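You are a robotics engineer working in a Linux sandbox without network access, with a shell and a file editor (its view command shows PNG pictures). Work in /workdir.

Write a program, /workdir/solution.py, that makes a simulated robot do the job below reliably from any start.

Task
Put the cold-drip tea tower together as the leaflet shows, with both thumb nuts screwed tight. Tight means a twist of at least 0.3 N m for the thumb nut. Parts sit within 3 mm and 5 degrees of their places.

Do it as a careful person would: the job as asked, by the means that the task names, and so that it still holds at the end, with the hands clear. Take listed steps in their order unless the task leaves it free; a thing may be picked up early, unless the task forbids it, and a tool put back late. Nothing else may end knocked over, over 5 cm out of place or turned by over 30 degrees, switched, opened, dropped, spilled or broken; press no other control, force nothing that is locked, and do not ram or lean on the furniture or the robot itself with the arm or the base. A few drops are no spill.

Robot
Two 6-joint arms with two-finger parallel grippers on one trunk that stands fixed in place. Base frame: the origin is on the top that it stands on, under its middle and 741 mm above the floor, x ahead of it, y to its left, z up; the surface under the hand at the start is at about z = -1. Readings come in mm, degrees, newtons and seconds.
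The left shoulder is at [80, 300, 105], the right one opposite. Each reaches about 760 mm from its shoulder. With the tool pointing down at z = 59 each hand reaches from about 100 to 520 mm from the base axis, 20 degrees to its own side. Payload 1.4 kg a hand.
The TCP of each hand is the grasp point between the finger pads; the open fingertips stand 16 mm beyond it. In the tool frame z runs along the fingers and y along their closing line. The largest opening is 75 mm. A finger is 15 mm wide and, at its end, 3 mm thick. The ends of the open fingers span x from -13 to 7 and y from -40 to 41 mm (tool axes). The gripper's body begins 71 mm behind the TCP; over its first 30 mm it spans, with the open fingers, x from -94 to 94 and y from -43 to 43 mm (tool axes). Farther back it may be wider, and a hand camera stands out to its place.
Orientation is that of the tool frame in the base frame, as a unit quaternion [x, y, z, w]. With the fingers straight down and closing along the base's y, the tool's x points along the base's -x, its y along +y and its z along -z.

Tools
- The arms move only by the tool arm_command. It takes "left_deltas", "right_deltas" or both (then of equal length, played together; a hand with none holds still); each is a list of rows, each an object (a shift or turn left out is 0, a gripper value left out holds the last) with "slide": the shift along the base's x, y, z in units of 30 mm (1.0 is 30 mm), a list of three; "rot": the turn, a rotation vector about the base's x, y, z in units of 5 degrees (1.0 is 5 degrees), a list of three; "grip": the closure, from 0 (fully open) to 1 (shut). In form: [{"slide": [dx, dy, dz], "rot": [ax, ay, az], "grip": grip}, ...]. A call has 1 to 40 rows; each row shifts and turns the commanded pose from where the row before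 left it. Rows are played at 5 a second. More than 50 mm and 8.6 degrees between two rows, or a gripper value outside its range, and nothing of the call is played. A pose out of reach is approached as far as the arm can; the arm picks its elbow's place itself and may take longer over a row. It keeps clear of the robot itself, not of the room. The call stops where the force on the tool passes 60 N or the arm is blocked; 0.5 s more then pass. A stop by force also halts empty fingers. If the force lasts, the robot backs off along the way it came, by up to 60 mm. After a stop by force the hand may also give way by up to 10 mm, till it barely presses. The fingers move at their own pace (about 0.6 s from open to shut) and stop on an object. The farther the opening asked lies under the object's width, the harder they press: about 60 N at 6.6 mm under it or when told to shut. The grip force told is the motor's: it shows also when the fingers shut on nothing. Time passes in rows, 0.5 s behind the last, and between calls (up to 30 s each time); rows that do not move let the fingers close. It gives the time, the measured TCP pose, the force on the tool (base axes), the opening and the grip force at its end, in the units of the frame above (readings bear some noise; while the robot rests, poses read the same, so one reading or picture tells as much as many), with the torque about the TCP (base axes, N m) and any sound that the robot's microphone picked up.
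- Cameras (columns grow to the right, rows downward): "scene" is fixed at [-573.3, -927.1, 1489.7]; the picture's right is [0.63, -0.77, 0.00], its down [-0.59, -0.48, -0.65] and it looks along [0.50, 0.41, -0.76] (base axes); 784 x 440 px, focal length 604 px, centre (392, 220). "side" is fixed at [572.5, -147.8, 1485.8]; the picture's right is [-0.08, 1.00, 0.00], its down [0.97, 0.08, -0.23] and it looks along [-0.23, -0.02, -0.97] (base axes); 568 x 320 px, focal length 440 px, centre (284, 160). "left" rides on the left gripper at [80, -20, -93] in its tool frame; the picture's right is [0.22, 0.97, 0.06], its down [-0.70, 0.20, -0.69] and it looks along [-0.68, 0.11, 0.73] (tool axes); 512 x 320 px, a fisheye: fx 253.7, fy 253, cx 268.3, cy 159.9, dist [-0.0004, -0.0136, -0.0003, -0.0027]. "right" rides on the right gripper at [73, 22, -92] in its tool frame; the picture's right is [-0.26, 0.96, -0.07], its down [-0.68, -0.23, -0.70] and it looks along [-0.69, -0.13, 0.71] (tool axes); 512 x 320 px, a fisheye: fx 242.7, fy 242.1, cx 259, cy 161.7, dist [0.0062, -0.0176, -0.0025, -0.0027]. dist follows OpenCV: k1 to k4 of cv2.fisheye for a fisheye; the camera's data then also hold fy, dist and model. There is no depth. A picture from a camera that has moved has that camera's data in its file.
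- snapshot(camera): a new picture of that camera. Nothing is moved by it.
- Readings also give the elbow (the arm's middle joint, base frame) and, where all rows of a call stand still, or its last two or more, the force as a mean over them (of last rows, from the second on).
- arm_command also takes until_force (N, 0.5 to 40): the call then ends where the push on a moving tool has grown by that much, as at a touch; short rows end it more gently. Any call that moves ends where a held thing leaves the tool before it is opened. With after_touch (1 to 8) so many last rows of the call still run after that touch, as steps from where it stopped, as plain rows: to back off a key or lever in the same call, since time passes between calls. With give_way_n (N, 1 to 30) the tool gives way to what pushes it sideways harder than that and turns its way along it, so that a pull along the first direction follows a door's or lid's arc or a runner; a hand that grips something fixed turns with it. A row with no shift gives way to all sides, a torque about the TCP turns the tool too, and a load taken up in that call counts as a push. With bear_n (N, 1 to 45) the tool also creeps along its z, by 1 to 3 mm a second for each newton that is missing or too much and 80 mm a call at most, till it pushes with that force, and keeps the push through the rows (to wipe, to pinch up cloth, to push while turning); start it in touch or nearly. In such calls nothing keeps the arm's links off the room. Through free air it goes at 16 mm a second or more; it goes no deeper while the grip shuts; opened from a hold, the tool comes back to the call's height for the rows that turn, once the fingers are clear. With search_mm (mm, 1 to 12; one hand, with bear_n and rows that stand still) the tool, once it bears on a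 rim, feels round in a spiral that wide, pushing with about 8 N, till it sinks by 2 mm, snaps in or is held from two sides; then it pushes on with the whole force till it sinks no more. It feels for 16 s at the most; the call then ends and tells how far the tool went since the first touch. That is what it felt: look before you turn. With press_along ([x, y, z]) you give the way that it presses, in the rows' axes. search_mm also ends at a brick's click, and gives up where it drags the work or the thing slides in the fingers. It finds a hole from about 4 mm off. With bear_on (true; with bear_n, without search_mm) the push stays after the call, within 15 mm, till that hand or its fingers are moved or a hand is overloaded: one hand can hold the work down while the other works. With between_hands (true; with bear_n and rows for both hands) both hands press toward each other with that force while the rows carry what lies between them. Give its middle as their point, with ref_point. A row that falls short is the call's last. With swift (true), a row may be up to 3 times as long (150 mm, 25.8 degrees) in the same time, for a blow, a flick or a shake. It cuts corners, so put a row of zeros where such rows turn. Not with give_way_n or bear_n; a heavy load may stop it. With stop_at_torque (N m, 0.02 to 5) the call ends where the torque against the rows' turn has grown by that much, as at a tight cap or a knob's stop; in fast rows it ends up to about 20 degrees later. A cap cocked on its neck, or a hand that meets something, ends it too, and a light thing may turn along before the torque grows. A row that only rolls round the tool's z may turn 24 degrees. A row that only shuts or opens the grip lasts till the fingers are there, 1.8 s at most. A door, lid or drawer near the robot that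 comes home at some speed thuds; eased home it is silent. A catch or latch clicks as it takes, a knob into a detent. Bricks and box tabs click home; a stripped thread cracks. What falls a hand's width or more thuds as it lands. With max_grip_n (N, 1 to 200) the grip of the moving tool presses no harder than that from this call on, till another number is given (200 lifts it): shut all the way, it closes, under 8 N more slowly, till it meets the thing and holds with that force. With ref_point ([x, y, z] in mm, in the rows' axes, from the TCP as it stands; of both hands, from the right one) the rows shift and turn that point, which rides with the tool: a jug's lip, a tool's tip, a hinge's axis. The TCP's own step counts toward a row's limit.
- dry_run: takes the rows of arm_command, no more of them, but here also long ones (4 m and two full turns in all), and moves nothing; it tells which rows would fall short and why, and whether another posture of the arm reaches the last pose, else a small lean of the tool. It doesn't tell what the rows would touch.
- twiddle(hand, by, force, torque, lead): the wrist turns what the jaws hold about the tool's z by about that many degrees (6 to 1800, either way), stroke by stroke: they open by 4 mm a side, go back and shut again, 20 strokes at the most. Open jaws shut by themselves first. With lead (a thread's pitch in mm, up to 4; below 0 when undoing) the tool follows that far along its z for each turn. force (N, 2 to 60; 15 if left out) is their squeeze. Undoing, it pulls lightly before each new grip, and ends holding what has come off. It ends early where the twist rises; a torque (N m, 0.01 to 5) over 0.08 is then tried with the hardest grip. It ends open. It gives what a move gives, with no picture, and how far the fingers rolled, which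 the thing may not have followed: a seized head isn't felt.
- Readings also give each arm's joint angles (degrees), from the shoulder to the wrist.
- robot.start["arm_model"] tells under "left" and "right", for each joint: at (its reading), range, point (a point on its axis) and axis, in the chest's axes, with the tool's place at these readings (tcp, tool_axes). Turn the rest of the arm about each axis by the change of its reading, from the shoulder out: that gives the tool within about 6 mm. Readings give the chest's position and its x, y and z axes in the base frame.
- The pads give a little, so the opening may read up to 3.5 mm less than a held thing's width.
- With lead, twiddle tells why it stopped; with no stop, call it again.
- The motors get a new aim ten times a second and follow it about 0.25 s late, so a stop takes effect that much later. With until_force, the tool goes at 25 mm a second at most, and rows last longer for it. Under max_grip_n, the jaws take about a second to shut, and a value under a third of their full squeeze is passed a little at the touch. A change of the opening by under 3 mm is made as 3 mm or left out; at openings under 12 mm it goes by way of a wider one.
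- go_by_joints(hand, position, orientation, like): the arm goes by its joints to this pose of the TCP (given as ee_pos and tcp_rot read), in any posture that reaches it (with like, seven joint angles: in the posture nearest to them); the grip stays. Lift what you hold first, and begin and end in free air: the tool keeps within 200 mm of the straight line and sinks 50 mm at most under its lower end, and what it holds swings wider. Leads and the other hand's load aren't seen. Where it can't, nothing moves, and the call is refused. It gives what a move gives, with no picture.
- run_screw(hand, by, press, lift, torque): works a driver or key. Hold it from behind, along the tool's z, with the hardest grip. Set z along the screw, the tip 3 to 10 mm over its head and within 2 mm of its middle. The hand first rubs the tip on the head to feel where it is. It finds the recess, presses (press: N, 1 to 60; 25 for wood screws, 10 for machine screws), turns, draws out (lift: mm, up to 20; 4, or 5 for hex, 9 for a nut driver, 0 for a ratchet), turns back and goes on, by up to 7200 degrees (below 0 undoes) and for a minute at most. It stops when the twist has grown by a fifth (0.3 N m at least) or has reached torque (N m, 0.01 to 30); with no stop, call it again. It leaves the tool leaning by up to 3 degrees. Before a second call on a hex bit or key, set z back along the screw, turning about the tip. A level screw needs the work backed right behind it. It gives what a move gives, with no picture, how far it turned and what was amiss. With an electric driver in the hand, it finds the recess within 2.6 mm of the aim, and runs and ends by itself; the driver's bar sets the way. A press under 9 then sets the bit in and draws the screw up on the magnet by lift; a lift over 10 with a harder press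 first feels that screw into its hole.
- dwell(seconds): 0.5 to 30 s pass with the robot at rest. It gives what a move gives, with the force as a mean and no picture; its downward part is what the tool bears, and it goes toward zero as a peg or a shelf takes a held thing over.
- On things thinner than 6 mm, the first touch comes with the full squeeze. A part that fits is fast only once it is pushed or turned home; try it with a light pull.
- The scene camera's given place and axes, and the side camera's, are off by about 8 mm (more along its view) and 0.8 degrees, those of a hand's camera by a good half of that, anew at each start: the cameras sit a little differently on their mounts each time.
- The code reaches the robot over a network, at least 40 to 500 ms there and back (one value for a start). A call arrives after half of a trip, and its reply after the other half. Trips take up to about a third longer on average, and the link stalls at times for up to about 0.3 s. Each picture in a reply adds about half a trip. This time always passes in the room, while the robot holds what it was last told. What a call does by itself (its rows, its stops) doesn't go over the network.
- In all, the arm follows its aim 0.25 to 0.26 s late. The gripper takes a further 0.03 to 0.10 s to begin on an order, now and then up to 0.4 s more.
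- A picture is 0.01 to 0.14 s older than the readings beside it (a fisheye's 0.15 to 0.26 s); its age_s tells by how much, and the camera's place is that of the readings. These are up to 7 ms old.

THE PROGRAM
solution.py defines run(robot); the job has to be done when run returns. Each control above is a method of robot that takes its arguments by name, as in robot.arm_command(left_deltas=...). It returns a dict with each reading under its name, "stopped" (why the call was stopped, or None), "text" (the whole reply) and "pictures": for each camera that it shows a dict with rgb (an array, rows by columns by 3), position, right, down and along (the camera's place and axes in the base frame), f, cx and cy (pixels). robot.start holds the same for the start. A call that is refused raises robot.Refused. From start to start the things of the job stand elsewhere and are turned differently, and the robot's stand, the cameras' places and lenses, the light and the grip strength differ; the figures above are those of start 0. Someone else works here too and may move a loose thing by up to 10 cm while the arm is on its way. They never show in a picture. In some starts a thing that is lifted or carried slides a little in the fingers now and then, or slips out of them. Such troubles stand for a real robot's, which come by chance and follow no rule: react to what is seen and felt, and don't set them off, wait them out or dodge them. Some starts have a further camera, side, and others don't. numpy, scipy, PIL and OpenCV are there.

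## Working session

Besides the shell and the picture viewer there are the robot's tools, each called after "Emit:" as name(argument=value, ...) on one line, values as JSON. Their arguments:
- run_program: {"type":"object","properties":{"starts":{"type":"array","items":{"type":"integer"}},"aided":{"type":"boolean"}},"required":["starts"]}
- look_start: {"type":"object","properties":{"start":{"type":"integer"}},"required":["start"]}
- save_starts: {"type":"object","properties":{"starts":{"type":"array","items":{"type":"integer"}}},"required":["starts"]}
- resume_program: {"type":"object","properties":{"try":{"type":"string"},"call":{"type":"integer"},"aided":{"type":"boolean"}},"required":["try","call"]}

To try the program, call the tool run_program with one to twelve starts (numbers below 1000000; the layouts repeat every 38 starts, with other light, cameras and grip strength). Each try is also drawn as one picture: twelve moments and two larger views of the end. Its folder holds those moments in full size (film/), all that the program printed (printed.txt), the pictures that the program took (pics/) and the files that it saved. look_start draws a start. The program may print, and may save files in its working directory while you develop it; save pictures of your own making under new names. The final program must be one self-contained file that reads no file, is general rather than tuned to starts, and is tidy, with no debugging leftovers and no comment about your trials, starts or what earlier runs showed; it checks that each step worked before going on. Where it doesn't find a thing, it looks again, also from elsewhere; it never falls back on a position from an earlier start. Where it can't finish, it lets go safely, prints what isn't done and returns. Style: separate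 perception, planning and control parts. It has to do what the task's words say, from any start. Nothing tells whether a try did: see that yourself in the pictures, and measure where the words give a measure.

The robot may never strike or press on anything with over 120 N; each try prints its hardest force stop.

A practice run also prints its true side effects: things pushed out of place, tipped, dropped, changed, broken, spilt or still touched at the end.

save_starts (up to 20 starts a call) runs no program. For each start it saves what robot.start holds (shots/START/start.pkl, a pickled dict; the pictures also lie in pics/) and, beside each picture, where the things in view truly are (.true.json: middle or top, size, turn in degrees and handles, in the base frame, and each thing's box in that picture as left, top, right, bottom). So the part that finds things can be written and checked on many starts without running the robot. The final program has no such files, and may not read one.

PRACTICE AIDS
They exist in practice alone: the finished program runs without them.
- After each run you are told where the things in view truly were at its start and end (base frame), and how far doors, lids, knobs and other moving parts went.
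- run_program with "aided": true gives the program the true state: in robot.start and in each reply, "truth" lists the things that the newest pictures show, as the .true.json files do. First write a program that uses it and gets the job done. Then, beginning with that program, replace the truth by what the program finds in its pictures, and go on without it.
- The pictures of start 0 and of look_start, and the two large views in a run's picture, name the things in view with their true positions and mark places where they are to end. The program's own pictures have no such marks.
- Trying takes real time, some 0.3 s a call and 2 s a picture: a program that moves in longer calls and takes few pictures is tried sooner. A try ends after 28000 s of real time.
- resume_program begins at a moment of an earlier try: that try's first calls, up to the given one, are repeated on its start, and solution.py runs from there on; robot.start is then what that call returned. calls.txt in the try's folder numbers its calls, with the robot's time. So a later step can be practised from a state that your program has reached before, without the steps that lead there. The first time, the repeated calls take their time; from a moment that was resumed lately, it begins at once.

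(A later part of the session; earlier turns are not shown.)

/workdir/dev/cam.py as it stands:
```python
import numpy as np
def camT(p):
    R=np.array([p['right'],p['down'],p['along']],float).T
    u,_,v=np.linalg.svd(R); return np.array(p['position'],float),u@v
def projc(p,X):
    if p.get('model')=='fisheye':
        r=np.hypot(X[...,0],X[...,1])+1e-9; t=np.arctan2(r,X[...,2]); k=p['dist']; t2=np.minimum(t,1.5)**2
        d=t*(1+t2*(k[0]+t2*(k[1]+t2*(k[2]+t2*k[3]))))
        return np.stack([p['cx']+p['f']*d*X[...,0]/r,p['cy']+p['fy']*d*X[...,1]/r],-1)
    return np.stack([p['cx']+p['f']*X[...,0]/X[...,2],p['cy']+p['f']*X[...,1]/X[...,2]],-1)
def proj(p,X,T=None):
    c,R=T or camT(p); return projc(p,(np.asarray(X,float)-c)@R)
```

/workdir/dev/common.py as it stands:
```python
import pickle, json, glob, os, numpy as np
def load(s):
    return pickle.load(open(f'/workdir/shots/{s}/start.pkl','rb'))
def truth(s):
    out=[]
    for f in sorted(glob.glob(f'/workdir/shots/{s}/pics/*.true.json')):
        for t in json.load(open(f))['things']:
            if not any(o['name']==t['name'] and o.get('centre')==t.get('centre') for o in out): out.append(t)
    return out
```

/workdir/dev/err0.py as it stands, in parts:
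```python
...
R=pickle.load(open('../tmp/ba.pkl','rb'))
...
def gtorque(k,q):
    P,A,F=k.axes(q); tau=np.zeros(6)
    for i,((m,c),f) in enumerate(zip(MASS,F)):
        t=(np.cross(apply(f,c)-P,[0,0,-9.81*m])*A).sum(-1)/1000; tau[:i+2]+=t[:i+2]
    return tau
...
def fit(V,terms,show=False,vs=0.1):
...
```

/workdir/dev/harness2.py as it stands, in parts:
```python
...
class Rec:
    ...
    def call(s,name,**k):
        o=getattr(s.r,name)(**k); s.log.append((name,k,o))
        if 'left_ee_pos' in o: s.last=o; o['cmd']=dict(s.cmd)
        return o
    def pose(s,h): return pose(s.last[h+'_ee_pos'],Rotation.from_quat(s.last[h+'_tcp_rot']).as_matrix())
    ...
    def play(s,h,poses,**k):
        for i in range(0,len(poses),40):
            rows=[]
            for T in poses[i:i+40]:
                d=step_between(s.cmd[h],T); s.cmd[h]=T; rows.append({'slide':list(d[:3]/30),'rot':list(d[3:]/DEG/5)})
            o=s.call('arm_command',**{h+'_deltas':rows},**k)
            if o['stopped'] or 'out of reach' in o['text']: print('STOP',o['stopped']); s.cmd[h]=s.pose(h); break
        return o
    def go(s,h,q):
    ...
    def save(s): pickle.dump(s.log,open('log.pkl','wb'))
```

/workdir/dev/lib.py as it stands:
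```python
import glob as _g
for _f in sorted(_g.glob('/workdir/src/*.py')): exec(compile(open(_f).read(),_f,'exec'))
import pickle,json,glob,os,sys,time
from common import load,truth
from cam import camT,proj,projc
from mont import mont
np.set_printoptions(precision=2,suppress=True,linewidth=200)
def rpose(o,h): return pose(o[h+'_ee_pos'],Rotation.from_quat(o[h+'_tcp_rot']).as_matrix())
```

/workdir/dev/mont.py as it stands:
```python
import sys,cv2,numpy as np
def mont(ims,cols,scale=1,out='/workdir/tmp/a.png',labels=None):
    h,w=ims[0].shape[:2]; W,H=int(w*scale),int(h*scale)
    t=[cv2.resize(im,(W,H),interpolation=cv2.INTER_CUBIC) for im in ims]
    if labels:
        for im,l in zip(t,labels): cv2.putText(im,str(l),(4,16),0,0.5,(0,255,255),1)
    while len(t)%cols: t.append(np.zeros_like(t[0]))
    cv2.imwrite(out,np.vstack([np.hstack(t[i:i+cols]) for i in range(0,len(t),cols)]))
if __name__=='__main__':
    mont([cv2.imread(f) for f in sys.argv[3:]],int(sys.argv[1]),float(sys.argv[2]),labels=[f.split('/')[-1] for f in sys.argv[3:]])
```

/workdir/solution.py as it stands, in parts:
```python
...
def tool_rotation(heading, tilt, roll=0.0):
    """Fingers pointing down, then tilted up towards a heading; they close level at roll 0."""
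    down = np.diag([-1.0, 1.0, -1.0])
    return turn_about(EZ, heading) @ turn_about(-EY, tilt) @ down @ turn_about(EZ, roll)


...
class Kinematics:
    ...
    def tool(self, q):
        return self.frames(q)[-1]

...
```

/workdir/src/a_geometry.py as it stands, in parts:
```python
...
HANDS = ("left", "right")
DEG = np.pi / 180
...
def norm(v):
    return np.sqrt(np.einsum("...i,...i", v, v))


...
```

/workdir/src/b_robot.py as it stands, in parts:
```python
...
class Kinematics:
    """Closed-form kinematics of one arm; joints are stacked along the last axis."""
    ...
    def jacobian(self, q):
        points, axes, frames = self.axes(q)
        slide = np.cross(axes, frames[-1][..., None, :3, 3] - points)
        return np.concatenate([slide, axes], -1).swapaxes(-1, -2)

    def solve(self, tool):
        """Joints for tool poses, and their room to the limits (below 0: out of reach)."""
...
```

View /workdir/start0/pics/000_scene.png

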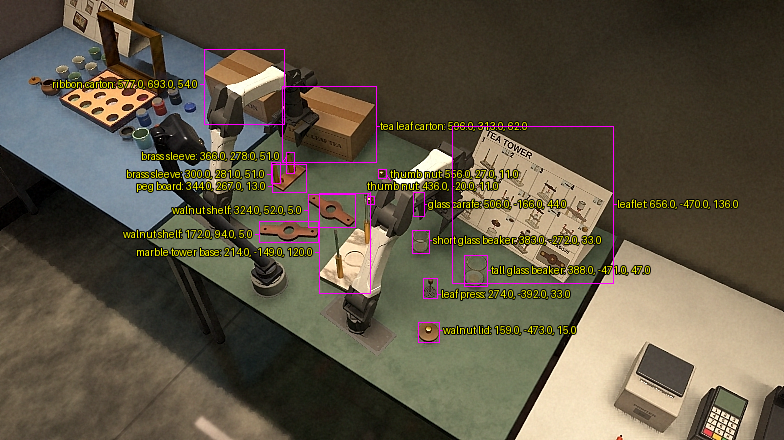

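View /workdir/start0/pics/000_right.png

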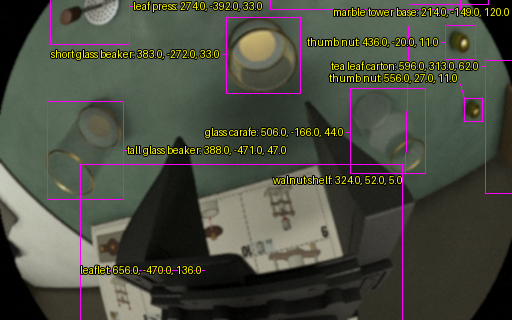

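```bash
cd /workdir/dev && cat > err1.py <<'E'
from err0 import *
sets=[[v for v in R[r] if v['h']==h] for r in list(R) for h in HANDS]
sets=[V for V in sets if len(V)>12]
print([len(V) for V in sets])
for terms in(['base'],['base','flex'],['base','play'],['base','dir'],['base','gain'],['base','sin'],['base','flex','play'],['base','flex','dir'],['base','flex','play','dir'],['base','flex','play','gain'],['base','flex','play','sin']):
    print(terms,np.array([fit(V,terms,terms in(['base','flex','play'],['base','flex','play','dir']))[:3] for V in sets]).T.ravel())
E
python3 err1.py
```

```text
[20, 24, 22, 13, 26, 16, 23, 23, 27, 22]
['base'] [14.24  9.14 14.41  7.52 12.08 11.75 14.21 10.06 14.7  10.96  1.16  0.99  1.15  0.96  0.9   1.15  1.12  0.86  1.1   0.94  0.3   0.29  0.37  0.24  0.31  0.33  0.36  0.26  0.35  0.29]
['base', 'flex'] [9.3  5.25 7.51 4.01 7.   7.88 8.06 6.   7.75 7.73 0.76 0.79 0.75 0.98 0.72 1.06 1.03 0.73 0.85 0.91 0.2  0.16 0.26 0.13 0.18 0.21 0.23 0.18 0.22 0.21]
['base', 'play'] [14.33  6.67  7.98  4.53 10.63  8.91 12.2   7.2   7.93 10.13  1.09  0.99  0.83  0.91  0.88  1.05  1.05  0.84  0.8   0.94  0.29  0.2   0.27  0.18  0.25  0.26  0.26  0.19  0.24  0.22]
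['base', 'dir'] [ 6.98  7.79 13.69  7.75  7.31  9.83  7.22  4.96 12.57 10.74  0.8   1.05  1.38  0.91  0.69  1.09  0.98  0.61  1.12  0.91  0.22  0.26  0.36  0.22  0.24  0.29  0.26  0.21  0.31  0.29]
['base', 'gain'] [ 8.65  6.25  7.69  6.34  7.48 10.29  7.18  8.1  10.32  8.44  0.93  0.94  0.9   1.13  0.72  1.38  0.9   0.84  1.06  0.78  0.24  0.17  0.28  0.14  0.21  0.29  0.18  0.21  0.2   0.24]
['base', 'sin'] [ 8.15  5.64  7.02  5.99  6.93 10.43  6.73  6.81 10.31  9.19  0.92  0.91  0.83  1.1   0.71  1.37  0.81  0.77  1.01  0.79  0.25  0.15  0.25  0.15  0.21  0.3   0.17  0.2   0.2   0.24]
l 20 [-0.32 -0.19  0.17 -2.96 -0.86 -0.1   0.06  0.05  0.4   0.58 -0.05  0.04  0.11  0.11] mount [ 4.13  1.45 -3.38] [ 0.32 -0.03 -0.07] base [-8.83 -0.06  0.36] [-0.18 -0.79 -0.04]
l 24 [-0.76 -0.71  0.23 -1.94 -2.65 -2.18  0.06  0.02  0.4   0.67 -0.01  0.13  0.03  0.06] mount [ 1.9  -3.39 -3.53] [-0.2   0.09  0.05] base [-5.59 -1.19 -0.36] [-0.25 -0.23 -0.08]
l 22 [ 0.09  0.46 -0.14  2.74  0.4   0.82  0.05  0.03  0.47  0.4   0.01  0.12  0.18 -0.  ] mount [-6.52  1.67  6.14] [-0.12  0.6  -0.01] base [14.07 -0.33 -3.28] [-0.08 -1.03  0.01]
r 13 [-0.53  0.29  0.34  1.66 -1.47  1.47  0.06  0.06  0.33  0.68 -0.01  0.17  0.15  0.04] mount [ 0.09 -0.1   0.07] [-0.06 -0.16  0.04] base [11.86 -2.41 -0.86] [-0.31 -1.13 -0.06]
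l 26 [-0.27  0.08  0.58  0.31 -0.73  3.24  0.05  0.02  0.44  0.26 -0.01  0.04  0.23 -0.08] mount [-4.06  1.6   4.37] [-0.16 -0.06  0.05] base [ 6.29 -2.33 -1.35] [-0.01 -1.14 -0.03]
r 16 [-0.36  0.15 -0.48 -1.66 -1.6  -1.24  0.05  0.09  0.34  0.39  0.01  0.09  0.12 -0.12] mount [ 5.98 -2.64  2.44] [ 0.31 -0.04  0.09] base [-5.18 -0.63  0.34] [ 0.02 -0.68 -0.04]
l 23 [ 0.69 -0.1  -1.27 -2.87  2.13  2.09  0.06  0.18  0.22  0.68 -0.01  0.22  0.11  0.13] mount [ 4.77 -2.83 -8.87] [0.02 0.09 0.13] base [-12.46  -0.37  -0.57] [-0.08 -0.76  0.08]
r 23 [ 0.12  0.34  0.12 -0.81 -0.06  0.83  0.05  0.05  0.38  0.04  0.02  0.13  0.19  0.02] mount [ 7.76  0.97 -3.61] [ 0.14 -0.12  0.02] base [ 1.48 -0.78 -0.78] [ 0.1  -1.21  0.01]
l 27 [-0.08  0.52 -0.3   0.03 -0.49  0.24  0.03  0.06  0.26  0.24 -0.02  0.14  0.19  0.05] mount [ 6.75  4.51 -8.32] [ 0.25 -0.07 -0.19] base [ 2.02 -1.05 -1.21] [-0.02 -0.99 -0.01]
r 22 [-0.04  0.69  0.03 -1.53  0.25 -0.86  0.05  0.05  0.3   0.27  0.01  0.08  0.15 -0.02] mount [-5.33  0.03  0.58] [-0.05 -0.43 -0.06] base [-2.22  2.38 -0.89] [ 0.04 -1.5  -0.  ]
['base', 'flex', 'play'] [8.62 5.09 6.91 4.55 5.55 7.5  7.25 4.72 6.46 6.55 0.75 0.83 0.71 0.91 0.72 0.96 1.01 0.69 0.76 0.91 0.21 0.14 0.25 0.12 0.18 0.22 0.2  0.18 0.21 0.19]
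['base', 'flex', 'dir'] [4.37 3.11 4.21 4.24 2.56 4.44 3.57 2.93 4.69 4.3  0.74 0.7  0.75 0.79 0.53 1.   0.72 0.49 0.75 0.75 0.15 0.11 0.19 0.14 0.13 0.21 0.14 0.14 0.13 0.18]
l 20 [-0.28 -0.04  0.21 -3.01 -0.83 -0.11  0.06  0.03  0.39  0.35 -0.03  0.07  0.1   0.08 -0.12 -0.03 -0.02 -0.04 -0.08 -0.  ] mount [ 4.14  1.41 -2.88] [ 0.27 -0.08 -0.07] base [-9.12  0.45  0.61] [-0.16 -0.85 -0.03]
l 24 [-0.77 -0.65  0.05 -1.84 -2.61 -2.17  0.06  0.04  0.39  0.48 -0.    0.06  0.12 -0.02 -0.12 -0.02 -0.02 -0.04 -0.05 -0.01] mount [ 1.78 -3.36 -3.22] [-0.21  0.1   0.05] base [-5.76 -0.82 -0.38] [-0.24 -0.28 -0.08]
l 22 [ 0.14  0.61 -0.09  2.75  0.38  0.87  0.04  0.    0.51  0.48  0.01  0.12  0.15  0.06 -0.13 -0.04 -0.01 -0.04 -0.   -0.01] mount [-6.34  1.72  6.25] [-0.13  0.6  -0.01] base [13.89 -0.56 -3.31] [-0.1  -1.07  0.02]
r 13 [-0.52  0.25  0.29  1.61 -1.4   1.41  0.07  0.08  0.4   0.37 -0.01  0.12  0.22  0.03 -0.14 -0.06  0.01 -0.03  0.01 -0.05] mount [0.18 0.01 0.18] [-0.04 -0.11  0.04] base [11.49 -2.14 -0.6 ] [-0.29 -1.06 -0.06]
l 26 [-0.28  0.2   0.39  0.37 -0.72  3.23  0.04  0.04  0.34  0.43 -0.02  0.09  0.17 -0.01 -0.11  0.   -0.02 -0.03 -0.03 -0.04] mount [-3.83  1.58  4.4 ] [-0.17 -0.03  0.05] base [ 6.1  -2.15 -1.43] [-0.01 -1.15 -0.03]
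r 16 [-0.43  0.08 -0.41 -1.67 -1.65 -1.28  0.06  0.08  0.36  0.37  0.    0.08  0.17 -0.02 -0.12  0.07 -0.02 -0.02 -0.04 -0.05] mount [ 6.1  -2.45  2.56] [ 0.35 -0.03  0.08] base [-5.02 -0.61  0.51] [ 0.   -0.71 -0.05]
l 23 [ 0.71  0.15 -1.3  -2.89  2.21  2.1   0.05  0.16  0.23  0.87 -0.02  0.19  0.07  0.06 -0.13 -0.02 -0.01 -0.   -0.   -0.02] mount [ 4.81 -2.86 -8.97] [0.04 0.07 0.14] base [-12.99   0.13  -0.49] [-0.05 -0.79  0.08]
r 23 [ 0.1   0.41 -0.02 -0.61 -0.06  0.77  0.05  0.04  0.31  0.07  0.01  0.12  0.14  0.02 -0.1  -0.01 -0.02 -0.06 -0.03 -0.  ] mount [ 7.68  0.92 -3.58] [ 0.13 -0.14  0.02] base [ 1.17 -0.59 -1.51] [ 0.09 -1.19  0.01]
l 27 [-0.08  0.55 -0.38  0.01 -0.48  0.2   0.03  0.07  0.26  0.32  0.    0.13  0.16  0.1  -0.11  0.01 -0.02 -0.02 -0.03 -0.08] mount [ 6.74  4.49 -8.25] [ 0.24 -0.04 -0.19] base [ 1.89 -0.93 -1.17] [-0.02 -1.01 -0.01]
r 22 [-0.04  0.8  -0.05 -1.56  0.29 -0.84  0.05  0.06  0.31  0.37  0.02  0.1   0.12  0.01 -0.1  -0.05 -0.03 -0.02 -0.04 -0.01] mount [-5.3   0.08  0.81] [-0.06 -0.42 -0.06] base [-2.32  2.35 -0.83] [ 0.09 -1.57 -0.  ]
['base', 'flex', 'play', 'dir'] [4.59 2.77 4.15 2.23 2.89 3.96 3.16 2.4  4.1  3.94 0.71 0.67 0.69 0.7  0.55 0.9  0.71 0.52 0.67 0.7  0.15 0.1  0.19 0.11 0.13 0.22 0.11 0.12 0.15 0.17]
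['base', 'flex', 'play', 'gain'] [8.08 5.37 5.78 2.66 5.65 5.9  4.98 3.51 6.22 5.65 0.87 0.87 0.64 0.86 0.74 0.84 0.83 0.68 0.74 0.8  0.19 0.14 0.21 0.1  0.17 0.21 0.18 0.16 0.19 0.2 ]
['base', 'flex', 'play', 'sin'] [8.35 4.35 5.65 2.73 5.17 6.05 4.48 4.04 6.8  4.65 0.98 0.76 0.64 0.82 0.73 0.86 0.82 0.67 0.73 0.7  0.2  0.14 0.2  0.1  0.17 0.19 0.15 0.14 0.2  0.2 ]
```

```bash
cd /workdir/dev && cat > fr0.py <<'E'
from err0 import *
for run in ['007_start5','007_start10','007_start21']:
    L=pickle.load(open(f'../runs/{run}/log.pkl','rb'))
    for h in HANDS:
        k=Kinematics(h); D=[]; prev=None
        for name,kw,o in L:
            if name=='arm_command' and h+'_deltas' in kw and not o['stopped'] and 'slide' in kw[h+'_deltas'][0] and 'out of reach' not in o['text']:
                qc=k.solve(o['cmd'][h])[0]; q=k.solve(rpose(o,h))[0]
                rows=[r for r in kw[h+'_deltas'] if norm(np.r_[r['slide'],r['rot']])>1e-6]
                if not rows: continue
                dq=np.linalg.solve(k.jacobian(qc),np.r_[np.array(rows[-1]['slide'])*30,np.array(rows[-1]['rot'])*5*DEG])
                D.append(np.r_[(qc-q)/DEG,dq/DEG,gtorque(k,q)])
        D=np.array(D); print(run,h,len(D))
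        for j in range(6):
            m=np.abs(D[:,6+j])>.15; A=np.c_[np.sign(D[m,6+j]),np.ones(m.sum()),D[m,12+j],D[m,6+j],np.sign(D[m,6+j])*np.abs(D[m,12+j])]; c=np.linalg.lstsq(A,D[m,j],rcond=1e-6)[0]
            c2=np.linalg.lstsq(A[:,:2],D[m,j],rcond=None)[0]
            print('  j',j+1,c,'res %.2f'%np.std(D[m,j]-A@c),c2,'res %.2f'%np.std(D[m,j]-A[:,:2]@c2))
o=L[5][2]; print(L[5][0],o['text']); print({k:v for k,v in o.items() if k not in('text','truth','pictures','cmd')})
E
python3 fr0.py; ls ../runs/005_start4; grep -il "side" ../runs/*/*.txt
```

```text
007_start5 left 28
  j 1 [ 0.19 -0.09  0.   -0.02  0.  ] res 0.38 [ 0.17 -0.09] res 0.38
  j 2 [-0.07 -0.02 -0.03  0.15  0.01] res 0.24 [ 0.11 -0.12] res 0.27
  j 3 [ 0.77  0.69 -0.07 -0.09 -0.11] res 0.30 [0.01 0.26] res 0.32
  j 4 [ 0.16 -0.19  0.16 -0.11  0.48] res 0.35 [ 0.32 -0.18] res 0.40
  j 5 [ 0.48 -0.05  0.02  0.   -0.08] res 0.34 [ 0.47 -0.06] res 0.34
  j 6 [ 0.33 -0.07 -6.75  0.02 -1.31] res 0.31 [ 0.36 -0.14] res 0.35
007_start5 right 21
  j 1 [ 0.19  0.12  0.   -0.07  0.  ] res 0.35 [0.11 0.12] res 0.36
  j 2 [ 0.03 -0.12  0.04  0.08 -0.02] res 0.28 [ 0.09 -0.01] res 0.33
  j 3 [ 0.13 -0.95  0.19  0.16 -0.09] res 0.46 [-0.11  0.01] res 0.48
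  j 4 [ 0.34 -0.2  -0.04  0.18 -0.44] res 0.38 [ 0.32 -0.11] res 0.44
  j 5 [ 0.29  0.01  0.05  0.1  -0.34] res 0.21 [0.39 0.03] res 0.24
  j 6 [ 0.52  0.31 -0.32 -0.11 10.14] res 0.31 [0.39 0.28] res 0.37
007_start10 left 25
  j 1 [-0.04  0.11  0.    0.08  0.  ] res 0.11 [0.06 0.12] res 0.12
  j 2 [-0.2   0.21 -0.03  0.16  0.03] res 0.16 [0.13 0.1 ] res 0.21
  j 3 [-0.96  0.05 -0.02  0.04  0.19] res 0.27 [ 0.13 -0.07] res 0.28
  j 4 [-0.11  0.23 -0.32  0.02  0.26] res 0.18 [ 0.2  -0.07] res 0.25
  j 5 [0.25 0.12 0.24 0.01 0.52] res 0.21 [0.35 0.1 ] res 0.23
  j 6 [ 0.33  0.03 -4.24 -0.   -4.7 ] res 0.22 [ 0.24 -0.  ] res 0.24
007_start10 right 25
  j 1 [-0.16  0.03  0.    0.16  0.  ] res 0.18 [0.09 0.05] res 0.23
  j 2 [ 0.   -0.05  0.01 -0.03  0.04] res 0.14 [0.14 0.03] res 0.17
  j 3 [-0.32  0.23 -0.03  0.08  0.05] res 0.18 [-0.    0.07] res 0.19
  j 4 [ 0.17 -0.04 -0.16 -0.    0.05] res 0.20 [ 0.23 -0.13] res 0.21
  j 5 [ 0.37 -0.07  0.43  0.05 -0.55] res 0.18 [0.32 0.02] res 0.20
  j 6 [ 0.27  0.25  0.77  0.   -0.9 ] res 0.24 [0.27 0.25] res 0.24
007_start21 left 29
  j 1 [-0.05  0.06  0.    0.1   0.  ] res 0.19 [0.08 0.05] res 0.20
  j 2 [-0.05  0.   -0.02  0.06  0.03] res 0.18 [ 0.09 -0.02] res 0.20
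  j 3 [ 1.07 -1.01  0.2  -0.05 -0.19] res 0.21 [ 0.03 -0.  ] res 0.23
  j 4 [ 0.13 -0.12  0.05  0.01  0.16] res 0.22 [ 0.24 -0.11] res 0.23
  j 5 [ 0.15  0.09 -0.35  0.01  0.21] res 0.17 [0.25 0.1 ] res 0.20
  j 6 [ 0.21 -0.06  1.65  0.04 -3.14] res 0.30 [ 0.3  -0.07] res 0.31
007_start21 right 26
  j 1 [0.05 0.02 0.   0.03 0.  ] res 0.26 [0.09 0.02] res 0.26
  j 2 [-0.13  0.01 -0.    0.08  0.02] res 0.28 [0.03 0.01] res 0.30
  j 3 [-0.72  1.22 -0.21 -0.07  0.16] res 0.27 [-0.03  0.1 ] res 0.33
  j 4 [-0.15  0.19 -0.16  0.06  0.24] res 0.28 [0.19 0.03] res 0.31
  j 5 [ 0.32  0.1  -0.55 -0.01  0.16] res 0.25 [ 0.39 -0.03] res 0.27
  j 6 [ 0.14  0.    6.91 -0.03  6.05] res 0.35 [ 0.19 -0.07] res 0.39
arm_command time: 17.3
left_ee_pos: [242.0, 201.4, 194.4]
left_tcp_rot: [0.265, 0.876, -0.334, 0.225]
left_wrist_force: [-1.9, -2.2, -2.9]
left_mean force: [-2.05, -0.97, -2.62]
left_moment: [0.05, -0.04, 0.0]
left_finger_gap: 75.0
left_gripper_force: 0.0
left_joint angles: [-1.5, -24.1, 0.0, 114.8, 72.8, 44.7, -28.3]
left_elbow: [-28.1, 298.3, 346.0]
right_ee_pos: [254.0, -370.7, 461.7]
right_tcp_rot: [0.135, 0.756, -0.112, 0.631]
right_wrist_force: [0.6, 1.3, 2.7]
right_mean force: [0.5, 1.93, 2.48]
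right_moment: [0.02, 0.07, -0.08]
right_finger_gap: 75.0
right_gripper_force: 0.1
right_joint angles: [-19.8, -35.1, 0.0, 74.7, 60.7, 90.4, 0.1]
right_elbow: [-63.9, -255.1, 320.9]
left joints allow a turn about the tool's z of: [90.0, -170.0]
chest position: [0.1, -0.1, 105.0]
chest axes: [[1.0, 0.0, 0.0], [0.0, 1.0, 0.0], [0.0, 0.0, 1.0]]
{'stopped': None, 'time': 17.3, 'left_ee_pos': [242.0, 201.4, 194.4], 'left_tcp_rot': [0.265, 0.876, -0.334, 0.225], 'left_wrist_force': [-1.9, -2.2, -2.9], 'left_mean force': [-2.05, -0.97, -2.62], 'left_moment': [0.05, -0.04, 0.0], 'left_finger_gap': 75.0, 'left_gripper_force': 0.0, 'left_joint angles': [-1.5, -24.1, 0.0, 114.8, 72.8, 44.7, -28.3], 'left_elbow': [-28.1, 298.3, 346.0], 'right_ee_pos': [254.0, -370.7, 461.7], 'right_tcp_rot': [0.135, 0.756, -0.112, 0.631], 'right_wrist_force': [0.6, 1.3, 2.7], 'right_mean force': [0.5, 1.93, 2.48], 'right_moment': [0.02, 0.07, -0.08], 'right_finger_gap': 75.0, 'right_gripper_force': 0.1, 'right_joint angles': [-19.8, -35.1, 0.0, 74.7, 60.7, 90.4, 0.1], 'right_elbow': [-63.9, -255.1, 320.9], "left joints allow a turn about the tool's z of": [90.0, -170.0], 'chest position': [0.1, -0.1, 105.0], 'chest axes': [[1.0, 0.0, 0.0], [0.0, 1.0, 0.0], [0.0, 0.0, 1.0]]}
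calls.txt
film
film.png
log.pkl
pics
printed.txt
solution.py
```

```bash
cd /workdir && cat > dev/e2.py <<'E'
def run(robot):
    r=Rec(robot); rng=r.rng; D=[]
    try:
        park={'left':np.array([20,-35,75,60,0,0])*DEG,'right':np.array([-20,-35,75,60,0,0])*DEG}
        for h in HANDS: r.go(h,park[h])
        h='left'; k=r.kin[h]
        q0=k.solve(pose((420,300,260),tool_rotation(0.3,40*DEG)))[0]; r.go(h,q0)
        def rec(tag): D.append((tag,r.last['time'],k.solve(r.cmd[h])[0]-q0,k.solve(r.pose(h))[0]-q0,r.last[h+'_wrist_force'],r.last[h+'_moment']))
        rec('go')
        for i in range(4): r.call('dwell',seconds=0.5*(i+1)); rec('dwell')
        a=0
        for s,n in((.15,8),(-.15,14),(.15,10)):
            for i in range(n):
                a+=s; r.play(h,[k.tool(q0+a*DEG)]); rec('step')
            r.call('dwell',seconds=2); rec('dwell')
        for n in(1,2,4,8,16):
            for b in(3,0):
                r.play(h,list(k.tool(q0+np.linspace(a,b,n+2)[1:,None]*DEG))); a=b; rec('ramp%d'%n)
                r.call('dwell',seconds=1); rec('dwell')
    finally: r.save(); pickle.dump(D,open('D.pkl','wb'))
E
cat src/*.py dev/harness2.py dev/e2.py > solution.py
```

```text
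(no output)
```

Emit:
run_program(starts=[5,10], aided=true)

```text
start 5: the program ran to its end; ended at 88 s after 62 calls; force stops 0; side effects: none; picture: runs/008_start5/film.png
truly, at the start (base frame, mm): marble tower base middle [227.0, -131.0, 109.0], turned -113.0 degrees; glass carafe middle [383.0, -330.0, 37.0], turned -98.0 degrees; walnut shelf middle [292.0, 119.0, 0.0], turned -69.0 degrees; walnut shelf middle [468.0, 9.0, 0.0], turned -45.0 degrees; short glass beaker middle [284.0, -343.0, 26.0], turned -145.0 degrees; tall glass beaker middle [461.0, -198.0, 40.0], turned 113.0 degrees; leaf press middle [209.0, -534.0, 26.0], turned 67.0 degrees; walnut lid middle [126.0, -450.0, 9.0], turned 140.0 degrees; brass sleeve middle [396.0, 281.0, 44.0], turned -2.0 degrees; brass sleeve middle [427.0, 268.0, 44.0], turned -133.0 degrees; thumb nut middle [426.0, 190.0, 6.0], turned -71.0 degrees; thumb nut middle [396.0, -149.0, 6.0], turned -54.0 degrees; peg board middle [409.0, 278.0, 8.0], turned -104.0 degrees; leaflet middle [564.0, -507.0, 138.0], turned -96.0 degrees; tea leaf carton middle [652.0, 260.0, 57.0], turned -93.0 degrees
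truly, at the end (base frame, mm): marble tower base middle [227.0, -131.0, 109.0], turned -113.0 degrees; glass carafe middle [383.0, -330.0, 37.0], turned -98.0 degrees; walnut shelf middle [292.0, 119.0, 0.0], turned -69.0 degrees; walnut shelf middle [468.0, 9.0, 0.0], turned -45.0 degrees; short glass beaker middle [284.0, -343.0, 26.0], turned -145.0 degrees; tall glass beaker middle [461.0, -198.0, 40.0], turned 113.0 degrees; leaf press middle [209.0, -534.0, 26.0], turned 67.0 degrees; walnut lid middle [126.0, -450.0, 9.0], turned 140.0 degrees; brass sleeve middle [396.0, 281.0, 44.0], turned -2.0 degrees; brass sleeve middle [427.0, 268.0, 44.0], turned -133.0 degrees; thumb nut middle [426.0, 190.0, 6.0], turned -71.0 degrees; thumb nut middle [396.0, -149.0, 6.0], turned -54.0 degrees; peg board middle [409.0, 278.0, 8.0], turned -104.0 degrees; tea leaf carton middle [652.0, 260.0, 57.0], turned -93.0 degrees

start 10: the program ran to its end; ended at 95 s after 62 calls; force stops 0; side effects: none; picture: runs/008_start10/film.png
truly, at the start (base frame, mm): marble tower base middle [317.0, -142.0, 112.0], turned -2.0 degrees; glass carafe middle [242.0, -444.0, 36.0], turned 172.0 degrees; walnut shelf middle [200.0, 60.0, -3.0], turned -28.0 degrees; walnut shelf middle [385.0, 42.0, -3.0], turned -89.0 degrees; short glass beaker middle [347.0, -308.0, 24.0], turned 2.0 degrees; tall glass beaker middle [183.0, -522.0, 39.0], turned -161.0 degrees; leaf press middle [377.0, -587.0, 24.0], turned 140.0 degrees; walnut lid middle [467.0, -373.0, 6.0], turned 159.0 degrees; brass sleeve middle [195.0, 229.0, 43.0], turned 171.0 degrees; brass sleeve middle [294.0, 212.0, 43.0], turned -49.0 degrees; thumb nut middle [393.0, 180.0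, 2.0], turned -36.0 degrees; thumb nut middle [524.0, -174.0, 2.0], turned 102.0 degrees; peg board middle [245.0, 225.0, 5.0], turned -112.0 degrees; tea leaf carton middle [614.0, 276.0, 56.0], turned -81.0 degrees; leaflet middle [674.0, -543.0, 124.0], turned -86.0 degrees; ribbon carton middle [616.0, 644.0, 41.0], turned -87.0 degrees
truly, at the end (base frame, mm): marble tower base middle [317.0, -142.0, 112.0], turned -2.0 degrees; glass carafe middle [242.0, -444.0, 36.0], turned 172.0 degrees; walnut shelf middle [200.0, 60.0, -3.0], turned -28.0 degrees; walnut shelf middle [385.0, 42.0, -3.0], turned -89.0 degrees; short glass beaker middle [347.0, -308.0, 24.0], turned 2.0 degrees; tall glass beaker middle [183.0, -522.0, 39.0], turned -161.0 degrees; leaf press middle [377.0, -587.0, 24.0], turned 140.0 degrees; walnut lid middle [467.0, -373.0, 6.0], turned 159.0 degrees; brass sleeve middle [195.0, 229.0, 43.0], turned 171.0 degrees; brass sleeve middle [294.0, 212.0, 43.0], turned -49.0 degrees; thumb nut middle [393.0, 180.0, 2.0], turned -36.0 degrees; thumb nut middle [524.0, -174.0, 2.0], turned 102.0 degrees; tea leaf carton middle [614.0, 276.0, 56.0], turned -81.0 degrees; peg board middle [245.0, 225.0, 5.0], turned -112.0 degrees
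```

```bash
cd /workdir/dev && cat > fr1.py <<'E'
from lib import *
for f in sorted(glob.glob('../runs/*/D.pkl'))[-2:][:int(sys.argv[1])]:
    print(f)
    for tag,t,qc,q,F,M in pickle.load(open(f,'rb')): print('%-6s %5.1f %5.2f'%(tag,t,qc[0]/DEG),' '.join('%5.2f'%v for v in (qc-q)/DEG),'|',' '.join('%5.2f'%v for v in (q)/DEG),F)
E
python3 fr1.py 2
```

```text
../runs/008_start10/D.pkl
go      12.8  0.00  0.14  0.31 -0.28  0.10 -0.10 -0.13 | -0.14 -0.31  0.28 -0.10  0.10  0.13 [0.2, 1.2, 2.4]
dwell   14.0  0.00  0.14  0.31 -0.28  0.10 -0.10 -0.13 | -0.14 -0.31  0.28 -0.10  0.10  0.13 [1.2, 0.9, 2.0]
dwell   15.7  0.00  0.14  0.31 -0.28  0.10 -0.10 -0.13 | -0.14 -0.31  0.28 -0.10  0.10  0.13 [0.5, 0.9, 1.1]
dwell   17.8  0.00  0.14  0.31 -0.28  0.10 -0.10 -0.13 | -0.14 -0.31  0.28 -0.10  0.10  0.13 [0.6, 0.6, 1.5]
dwell   20.5  0.00  0.14  0.31 -0.28  0.10 -0.10 -0.13 | -0.14 -0.31  0.28 -0.10  0.10  0.13 [0.0, 0.3, 2.6]
step    21.4  0.15  0.24  0.22 -0.33  0.29  0.20  0.07 | -0.09 -0.07  0.48 -0.14 -0.05  0.08 [2.8, 0.2, 3.1]
step    22.3  0.30  0.07  0.18 -0.12  0.15  0.08  0.03 |  0.23  0.12  0.42  0.15  0.22  0.27 [-5.1, 0.1, -4.5]
step    23.1  0.45 -0.01  0.28 -0.27  0.42  0.08  0.14 |  0.46  0.17  0.72  0.03  0.37  0.31 [-2.3, -1.0, -0.6]
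step    24.0  0.60  0.20  0.07 -0.02  0.08  0.40  0.11 |  0.40  0.53  0.62  0.52  0.20  0.49 [-3.7, 0.2, -5.3]
step    24.9  0.75  0.20  0.36 -0.71  0.33  0.35  0.22 |  0.55  0.39  1.46  0.42  0.40  0.53 [3.2, -1.1, 4.1]
step    25.8  0.90  0.08 -0.20  0.25 -0.18  0.32  0.08 |  0.82  1.10  0.65  1.08  0.58  0.82 [-4.1, 0.5, -4.2]
step    26.7  1.05  0.22  0.09 -0.22  0.07  0.50  0.23 |  0.83  0.96  1.27  0.98  0.55  0.82 [4.8, -1.8, 4.6]
step    27.6  1.20 -0.00  0.25 -0.34  0.34  0.15  0.04 |  1.20  0.95  1.54  0.86  1.05  1.16 [0.4, -0.6, 2.2]
dwell   30.3  1.20 -0.02  0.25 -0.35  0.35  0.14  0.03 |  1.22  0.95  1.55  0.85  1.06  1.17 [-0.2, -0.2, 1.1]
step    31.3  1.05 -0.05 -0.03 -0.18  0.13  0.09 -0.03 |  1.10  1.08  1.23  0.92  0.96  1.08 [-4.0, 0.3, -3.5]
step    32.2  0.90 -0.07 -0.14 -0.03 -0.13 -0.10 -0.18 |  0.97  1.04  0.93  1.03  1.00  1.08 [1.9, -0.5, 0.5]
step    33.1  0.75 -0.08 -0.26  0.10 -0.23 -0.14 -0.37 |  0.83  1.01  0.65  0.98  0.89  1.12 [2.9, 0.6, 1.8]
step    34.0  0.60 -0.03  0.08 -0.32  0.07 -0.10 -0.20 |  0.63  0.52  0.92  0.53  0.70  0.80 [3.5, 1.2, 1.3]
step    34.9  0.45  0.00 -0.00 -0.08  0.07 -0.14 -0.24 |  0.45  0.45  0.53  0.38  0.59  0.69 [-3.8, 1.3, -3.6]
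step    35.8  0.30  0.08  0.12 -0.35  0.05  0.05 -0.17 |  0.22  0.18  0.65  0.25  0.25  0.47 [-1.5, 1.1, -0.1]
step    36.8  0.15 -0.00 -0.07 -0.07 -0.26 -0.05 -0.04 |  0.15  0.22  0.22  0.41  0.20  0.19 [-1.3, -0.4, -1.2]
step    37.7  0.00 -0.05 -0.09 -0.18 -0.31 -0.24 -0.22 |  0.05  0.09  0.18  0.31  0.24  0.22 [-3.0, 1.0, -4.9]
step    38.5 -0.15  0.11  0.17 -0.33 -0.11 -0.09  0.02 | -0.26 -0.32  0.18 -0.04 -0.06 -0.17 [-2.1, 1.5, -2.0]
step    39.4 -0.30  0.04 -0.08 -0.09 -0.31 -0.15 -0.10 | -0.34 -0.22 -0.21  0.01 -0.15 -0.20 [-2.7, 1.5, -3.4]
step    40.3 -0.45  0.05  0.03 -0.36  0.11 -0.08  0.03 | -0.50 -0.48 -0.09 -0.56 -0.37 -0.48 [3.3, 0.6, 4.2]
step    41.1 -0.60  0.16  0.04 -0.30 -0.07 -0.04 -0.08 | -0.76 -0.64 -0.30 -0.53 -0.56 -0.52 [3.1, 0.5, 3.2]
step    42.0 -0.75  0.14 -0.25  0.25 -0.37  0.05  0.02 | -0.89 -0.50 -1.00 -0.38 -0.80 -0.77 [-1.4, 1.8, -4.2]
step    42.9 -0.90  0.13 -0.21  0.01 -0.40  0.15 -0.09 | -1.03 -0.69 -0.91 -0.50 -1.05 -0.81 [0.9, 1.3, -2.1]
dwell   45.6 -0.90  0.13 -0.21  0.01 -0.40  0.15 -0.09 | -1.03 -0.69 -0.91 -0.50 -1.05 -0.81 [0.8, 1.2, -1.8]
step    46.5 -0.75  0.08  0.08 -0.06  0.01  0.13  0.03 | -0.83 -0.83 -0.69 -0.76 -0.88 -0.78 [-3.3, -0.1, -3.3]
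step    47.3 -0.60  0.25  0.27 -0.56  0.37  0.44  0.18 | -0.85 -0.87 -0.04 -0.97 -1.04 -0.78 [1.8, -0.1, 2.7]
step    48.2 -0.45  0.04 -0.03 -0.03  0.14  0.19  0.26 | -0.49 -0.42 -0.42 -0.59 -0.64 -0.71 [-5.1, 0.5, -5.2]
step    49.1 -0.30  0.10  0.05 -0.32  0.23  0.28  0.03 | -0.40 -0.35  0.02 -0.53 -0.58 -0.33 [2.8, -0.9, 3.6]
step    50.0 -0.15  0.20 -0.04  0.13 -0.09  0.57  0.23 | -0.35 -0.11 -0.28 -0.06 -0.72 -0.38 [-1.8, -0.8, 0.2]
step    50.9  0.00  0.15  0.25 -0.49  0.14  0.42  0.09 | -0.15 -0.25  0.49 -0.14 -0.42 -0.09 [-2.2, -0.4, -3.5]
step    51.7  0.15  0.06  0.13 -0.19  0.13  0.22  0.02 |  0.09  0.02  0.34  0.02 -0.07  0.13 [-3.1, 0.4, -5.5]
step    52.6  0.30  0.08  0.02 -0.09  0.20  0.37  0.19 |  0.22  0.28  0.39  0.10 -0.07  0.11 [-4.2, -0.1, -5.4]
step    53.5  0.45 -0.12  0.17 -0.22  0.28 -0.10 -0.15 |  0.57  0.28  0.67  0.17  0.55  0.60 [1.9, -0.8, 4.0]
step    54.4  0.60  0.23  0.24 -0.31  0.32  0.32  0.15 |  0.37  0.36  0.91  0.28  0.28  0.45 [2.1, 0.1, 3.3]
dwell   57.0  0.60  0.15  0.32 -0.47  0.41  0.27  0.08 |  0.45  0.28  1.07  0.19  0.33  0.52 [3.9, -0.4, 2.9]
ramp1   58.1  3.00  0.18  0.46 -0.38  0.47  0.45  0.29 |  2.82  2.54  3.38  2.53  2.55  2.71 [1.7, -0.7, 3.4]
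dwell   59.8  3.00  0.05  0.59 -0.68  0.67  0.38  0.18 |  2.95  2.41  3.68  2.33  2.62  2.82 [0.5, -1.0, 2.0]
ramp1   60.9  0.00 -0.20  0.03 -0.48 -0.01 -0.20 -0.39 |  0.20 -0.03  0.48  0.01  0.20  0.39 [1.3, 0.8, 0.3]
dwell   62.6  0.00 -0.19  0.05 -0.50 -0.01 -0.20 -0.39 |  0.19 -0.05  0.50  0.01  0.20  0.39 [0.4, 1.2, -2.1]
ramp2   63.8  3.00  0.17  0.25 -0.17  0.46  0.55  0.25 |  2.83  2.75  3.17  2.54  2.45  2.75 [0.5, -0.5, 1.8]
dwell   65.5  3.00  0.17  0.25 -0.17  0.46  0.55  0.25 |  2.83  2.75  3.17  2.54  2.45  2.75 [-0.9, -0.6, 2.1]
ramp2   66.8  0.00 -0.16  0.05 -0.41 -0.08 -0.33 -0.44 |  0.16 -0.05  0.41  0.08  0.33  0.44 [-1.1, 0.6, -3.6]
dwell   68.4  0.00 -0.14  0.04 -0.37 -0.11 -0.32 -0.42 |  0.14 -0.04  0.37  0.11  0.32  0.42 [-0.1, 0.6, -1.8]
ramp4   70.1  3.00  0.09  0.34 -0.29  0.43  0.25  0.14 |  2.91  2.66  3.29  2.57  2.75  2.86 [-2.3, 0.2, -1.3]
dwell   71.8  3.00 -0.02  0.23 -0.22  0.37  0.15 -0.06 |  3.02  2.77  3.22  2.63  2.85  3.06 [-2.0, -1.0, -2.0]
ramp4   73.5  0.00 -0.12 -0.18 -0.07 -0.43 -0.46 -0.34 |  0.12  0.18  0.07  0.43  0.46  0.34 [0.2, -0.2, -1.3]
dwell   75.1  0.00 -0.12 -0.18 -0.07 -0.43 -0.46 -0.34 |  0.12  0.18  0.07  0.43  0.46  0.34 [0.6, 0.8, -1.2]
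ramp8   77.6  3.00  0.12  0.07 -0.06  0.25  0.09  0.10 |  2.88  2.93  3.06  2.75  2.91  2.90 [-5.5, 0.5, -5.3]
dwell   79.3  3.00  0.12  0.08 -0.05  0.22  0.09  0.10 |  2.88  2.92  3.05  2.78  2.91  2.90 [-3.7, 0.2, -4.1]
ramp8   81.7  0.00 -0.11 -0.10  0.02 -0.26 -0.35 -0.27 |  0.11  0.10 -0.02  0.26  0.35  0.27 [-2.3, 1.2, -3.6]
dwell   83.4  0.00 -0.11 -0.10  0.02 -0.26 -0.35 -0.27 |  0.11  0.10 -0.02  0.26  0.35  0.27 [-2.5, 1.9, -2.4]
ramp16  87.5  3.00  0.10  0.21  0.05  0.35  0.24  0.02 |  2.90  2.79  2.95  2.65  2.76  2.98 [0.2, -0.9, 1.6]
dwell   89.2  3.00  0.10  0.21  0.05  0.35  0.24  0.02 |  2.90  2.79  2.95  2.65  2.76  2.98 [-0.3, 0.5, 1.4]
ramp16  93.3  0.00  0.17 -0.15  0.07 -0.34  0.10 -0.26 | -0.17  0.15 -0.07  0.34 -0.10  0.26 [3.5, 0.4, 2.6]
dwell   95.0  0.00  0.17 -0.15  0.07 -0.34  0.10 -0.26 | -0.17  0.15 -0.07  0.34 -0.10  0.26 [2.7, -0.3, 3.0]
../runs/008_start5/D.pkl
go      12.7  0.00 -0.13  0.49 -0.55  0.61 -0.40 -0.59 |  0.13 -0.49  0.55 -0.61  0.40  0.59 [0.8, 0.8, 1.2]
dwell   13.8  0.00 -0.21  0.42 -0.45  0.50 -0.57 -0.60 |  0.21 -0.42  0.45 -0.50  0.57  0.60 [0.1, 0.9, 1.3]
dwell   15.3  0.00 -0.21  0.42 -0.45  0.50 -0.57 -0.60 |  0.21 -0.42  0.45 -0.50  0.57  0.60 [-0.3, 0.0, 2.5]
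dwell   17.4  0.00 -0.21  0.42 -0.45  0.50 -0.57 -0.60 |  0.21 -0.42  0.45 -0.50  0.57  0.60 [-0.5, -0.5, 2.2]
dwell   19.9  0.00 -0.21  0.42 -0.45  0.50 -0.57 -0.60 |  0.21 -0.42  0.45 -0.50  0.57  0.60 [0.3, 0.7, 1.8]
step    20.7  0.15 -0.03  0.10 -0.03  0.30 -0.09 -0.24 |  0.18  0.05  0.18 -0.15  0.24  0.39 [2.2, -0.7, 2.4]
step    21.4  0.30 -0.04 -0.00  0.07  0.14 -0.04 -0.17 |  0.34  0.30  0.23  0.16  0.34  0.47 [2.7, -0.2, 3.9]
step    22.2  0.45  0.13  0.17 -0.03  0.26  0.08  0.02 |  0.32  0.28  0.48  0.19  0.37  0.43 [0.5, -1.6, 2.0]
step    23.0  0.60  0.20 -0.02  0.18  0.08  0.34  0.24 |  0.40  0.62  0.42  0.52  0.26  0.36 [-1.7, 0.5, -2.3]
step    23.7  0.75  0.36  0.05 -0.04  0.30  0.54  0.41 |  0.39  0.70  0.79  0.45  0.21  0.34 [1.5, -0.8, 1.7]
step    24.5  0.90  0.12 -0.03  0.14  0.03  0.16  0.14 |  0.78  0.93  0.76  0.87  0.74  0.76 [0.7, -0.8, 1.5]
step    25.2  1.05  0.14 -0.18  0.33 -0.05  0.26  0.21 |  0.91  1.23  0.72  1.10  0.79  0.84 [-4.0, 0.2, -4.7]
step    26.0  1.20  0.22 -0.04  0.20  0.06  0.36  0.09 |  0.98  1.24  1.00  1.14  0.84  1.11 [1.7, -0.8, 2.8]
dwell   28.5  1.20  0.22 -0.04  0.20  0.06  0.36  0.09 |  0.98  1.24  1.00  1.14  0.84  1.11 [1.3, -1.5, 2.5]
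step    29.3  1.05  0.17 -0.28  0.29 -0.16  0.43  0.09 |  0.88  1.33  0.76  1.21  0.62  0.96 [-1.0, 0.2, -2.4]
step    30.1  0.90 -0.01 -0.02 -0.18 -0.02  0.06 -0.19 |  0.91  0.92  1.08  0.92  0.84  1.09 [3.5, -0.3, 3.0]
step    30.8  0.75 -0.06  0.05 -0.38 -0.08 -0.10 -0.25 |  0.81  0.70  1.13  0.83  0.85  1.00 [0.9, -0.6, -0.7]
step    31.6  0.60 -0.08  0.08 -0.25 -0.06 -0.21 -0.44 |  0.68  0.52  0.85  0.66  0.81  1.04 [3.1, 1.1, 3.9]
step    32.3  0.45 -0.20  0.08 -0.57  0.01 -0.46 -0.31 |  0.65  0.37  1.02  0.44  0.91  0.76 [2.4, 0.9, 0.9]
step    33.1  0.30 -0.26  0.28 -0.59  0.12 -0.55 -0.45 |  0.56  0.02  0.89  0.18  0.85  0.75 [2.0, 0.0, 0.5]
step    33.8  0.15 -0.07 -0.25  0.32 -0.15 -0.22 -0.31 |  0.22  0.40 -0.17  0.30  0.37  0.46 [4.7, 0.1, 4.4]
step    34.6  0.00 -0.14 -0.04  0.07 -0.25 -0.26 -0.08 |  0.14  0.04 -0.07  0.25  0.26  0.08 [4.6, -0.5, 3.2]
step    35.4 -0.15 -0.05 -0.04  0.16 -0.20 -0.20 -0.24 | -0.10 -0.11 -0.31  0.05  0.05  0.09 [4.3, 0.9, 3.5]
step    36.1 -0.30 -0.30 -0.09  0.28 -0.33 -0.42 -0.37 |  0.00 -0.21 -0.58  0.03  0.12  0.07 [3.7, -0.5, 3.1]
step    36.9 -0.45 -0.37 -0.05  0.22 -0.29 -0.54 -0.49 | -0.08 -0.40 -0.67 -0.16  0.09  0.04 [3.7, 0.1, 2.8]
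step    37.6 -0.60 -0.09 -0.17  0.28 -0.42 -0.06 -0.20 | -0.51 -0.43 -0.88 -0.18 -0.54 -0.40 [-0.4, 0.3, -2.7]
step    38.4 -0.75 -0.14 -0.39  0.42 -0.55 -0.10 -0.31 | -0.61 -0.36 -1.17 -0.20 -0.65 -0.44 [-0.1, 0.5, -2.5]
step    39.3 -0.90 -0.07 -0.35  0.66 -0.60 -0.11 -0.11 | -0.83 -0.55 -1.56 -0.30 -0.79 -0.79 [5.4, -0.6, 5.6]
dwell   41.9 -0.90 -0.10 -0.27  0.53 -0.51 -0.27 -0.20 | -0.80 -0.63 -1.43 -0.39 -0.63 -0.70 [3.9, 0.5, 3.2]
step    42.7 -0.75 -0.31 -0.13  0.07  0.02 -0.23 -0.12 | -0.44 -0.62 -0.82 -0.77 -0.52 -0.63 [-3.6, 0.1, -4.6]
step    43.6 -0.60 -0.09 -0.43  0.78 -0.33  0.08 -0.04 | -0.51 -0.17 -1.38 -0.27 -0.68 -0.56 [2.8, -1.1, 2.4]
step    44.5 -0.45  0.12  0.23 -0.19  0.05  0.27  0.07 | -0.57 -0.68 -0.26 -0.50 -0.72 -0.52 [-5.6, 0.4, -5.0]
step    45.3 -0.30  0.25  0.16 -0.09  0.08  0.45  0.22 | -0.55 -0.46 -0.21 -0.38 -0.75 -0.52 [-3.6, -0.6, -3.4]
step    46.0 -0.15  0.31  0.25 -0.33  0.35  0.48  0.36 | -0.46 -0.40  0.18 -0.50 -0.63 -0.51 [-3.8, 0.1, -4.6]
step    46.8  0.00 -0.01  0.23 -0.01  0.24  0.31 -0.07 |  0.01 -0.23  0.01 -0.24 -0.31  0.07 [-1.5, -0.5, -2.8]
step    47.5  0.15 -0.08 -0.20  0.52 -0.12  0.15 -0.12 |  0.23  0.35 -0.37  0.27  0.00  0.27 [-3.9, 0.0, -4.1]
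step    48.3  0.30 -0.02  0.03  0.07 -0.06  0.13  0.05 |  0.32  0.27  0.23  0.36  0.17  0.25 [4.5, -0.4, 4.4]
step    49.1  0.45  0.07  0.01  0.25  0.02  0.33  0.15 |  0.38  0.44  0.20  0.43  0.12  0.30 [0.2, -1.2, 1.6]
step    49.8  0.60  0.24  0.19 -0.32  0.21  0.40  0.13 |  0.36  0.41  0.92  0.39  0.20  0.47 [2.3, -0.7, 2.5]
dwell   52.4  0.60  0.26  0.19 -0.32  0.21  0.41  0.15 |  0.34  0.41  0.92  0.39  0.19  0.45 [1.0, -0.2, 2.7]
ramp1   53.3  3.00  0.26 -0.10  0.34  0.06  0.34  0.41 |  2.74  3.10  2.66  2.94  2.66  2.59 [-5.1, -0.5, -4.4]
dwell   54.9  3.00  0.17 -0.09  0.30  0.02  0.14  0.26 |  2.83  3.09  2.70  2.98  2.86  2.74 [-3.6, -1.0, -3.7]
ramp1   55.8  0.00  0.13 -0.62  0.36 -0.50 -0.16 -0.05 | -0.13  0.62 -0.36  0.50  0.16  0.05 [-1.4, 0.8, -3.2]
dwell   57.4  0.00  0.15 -0.48  0.16 -0.28 -0.15 -0.16 | -0.15  0.48 -0.16  0.28  0.15  0.16 [-0.7, 0.6, -2.3]
ramp2   58.5  3.00  0.46  0.13 -0.10  0.36  0.49  0.70 |  2.54  2.87  3.10  2.64  2.51  2.30 [-3.6, -1.5, -2.0]
dwell   60.1  3.00  0.45  0.04 -0.09  0.33  0.47  0.70 |  2.55  2.96  3.09  2.67  2.53  2.30 [-2.9, -0.3, -2.8]
ramp2   61.3  0.00 -0.27 -0.35  0.21 -0.26 -0.50 -0.49 |  0.27  0.35 -0.21  0.26  0.50  0.49 [-1.9, 1.0, -3.3]
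dwell   62.8  0.00 -0.25 -0.36  0.25 -0.29 -0.49 -0.48 |  0.25  0.36 -0.25  0.29  0.49  0.48 [0.3, 1.2, -1.8]
ramp4   64.4  3.00  0.23  0.30 -0.16  0.42  0.36  0.36 |  2.77  2.70  3.16  2.58  2.64  2.64 [-0.8, -1.3, 2.6]
dwell   65.9  3.00  0.21  0.30 -0.16  0.42  0.35  0.34 |  2.79  2.70  3.16  2.58  2.65  2.66 [0.2, -0.9, 0.8]
ramp4   67.5  0.00 -0.03  0.17 -0.22 -0.05 -0.25 -0.24 |  0.03 -0.17  0.22  0.05  0.25  0.24 [3.8, 0.8, 4.4]
dwell   69.0  0.00  0.03  0.21 -0.30 -0.01 -0.22 -0.19 | -0.03 -0.21  0.30  0.01  0.22  0.19 [3.9, 0.5, 3.5]
ramp8   71.4  3.00 -0.03  0.14 -0.24  0.48  0.06  0.07 |  3.03  2.86  3.24  2.52  2.94  2.93 [-3.8, -1.1, -2.5]
dwell   73.0  3.00 -0.01  0.26 -0.40  0.65  0.09  0.08 |  3.01  2.74  3.40  2.35  2.91  2.92 [-2.4, -0.2, -2.3]
ramp8   75.3  0.00 -0.28 -0.18  0.22 -0.37 -0.42 -0.30 |  0.28  0.18 -0.22  0.37  0.42  0.30 [5.5, 0.6, 5.0]
dwell   76.9  0.00 -0.28 -0.18  0.22 -0.37 -0.42 -0.30 |  0.28  0.18 -0.22  0.37  0.42  0.30 [3.5, 0.3, 2.9]
ramp16  80.8  3.00  0.05  0.11  0.02  0.33  0.30 -0.04 |  2.95  2.89  2.98  2.67  2.70  3.04 [-2.4, -1.3, -0.5]
dwell   82.4  3.00  0.05  0.11  0.02  0.33  0.30 -0.04 |  2.95  2.89  2.98  2.67  2.70  3.04 [-1.5, -1.7, -1.3]
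ramp16  86.3  0.00 -0.02 -0.57  0.74 -0.74 -0.25 -0.30 |  0.02  0.57 -0.74  0.74  0.25  0.30 [-2.6, 2.1, -4.0]
dwell   87.9  0.00  0.00 -0.57  0.74 -0.75 -0.24 -0.29 | -0.00  0.57 -0.74  0.75  0.24  0.29 [-1.6, 1.1, -2.8]
```

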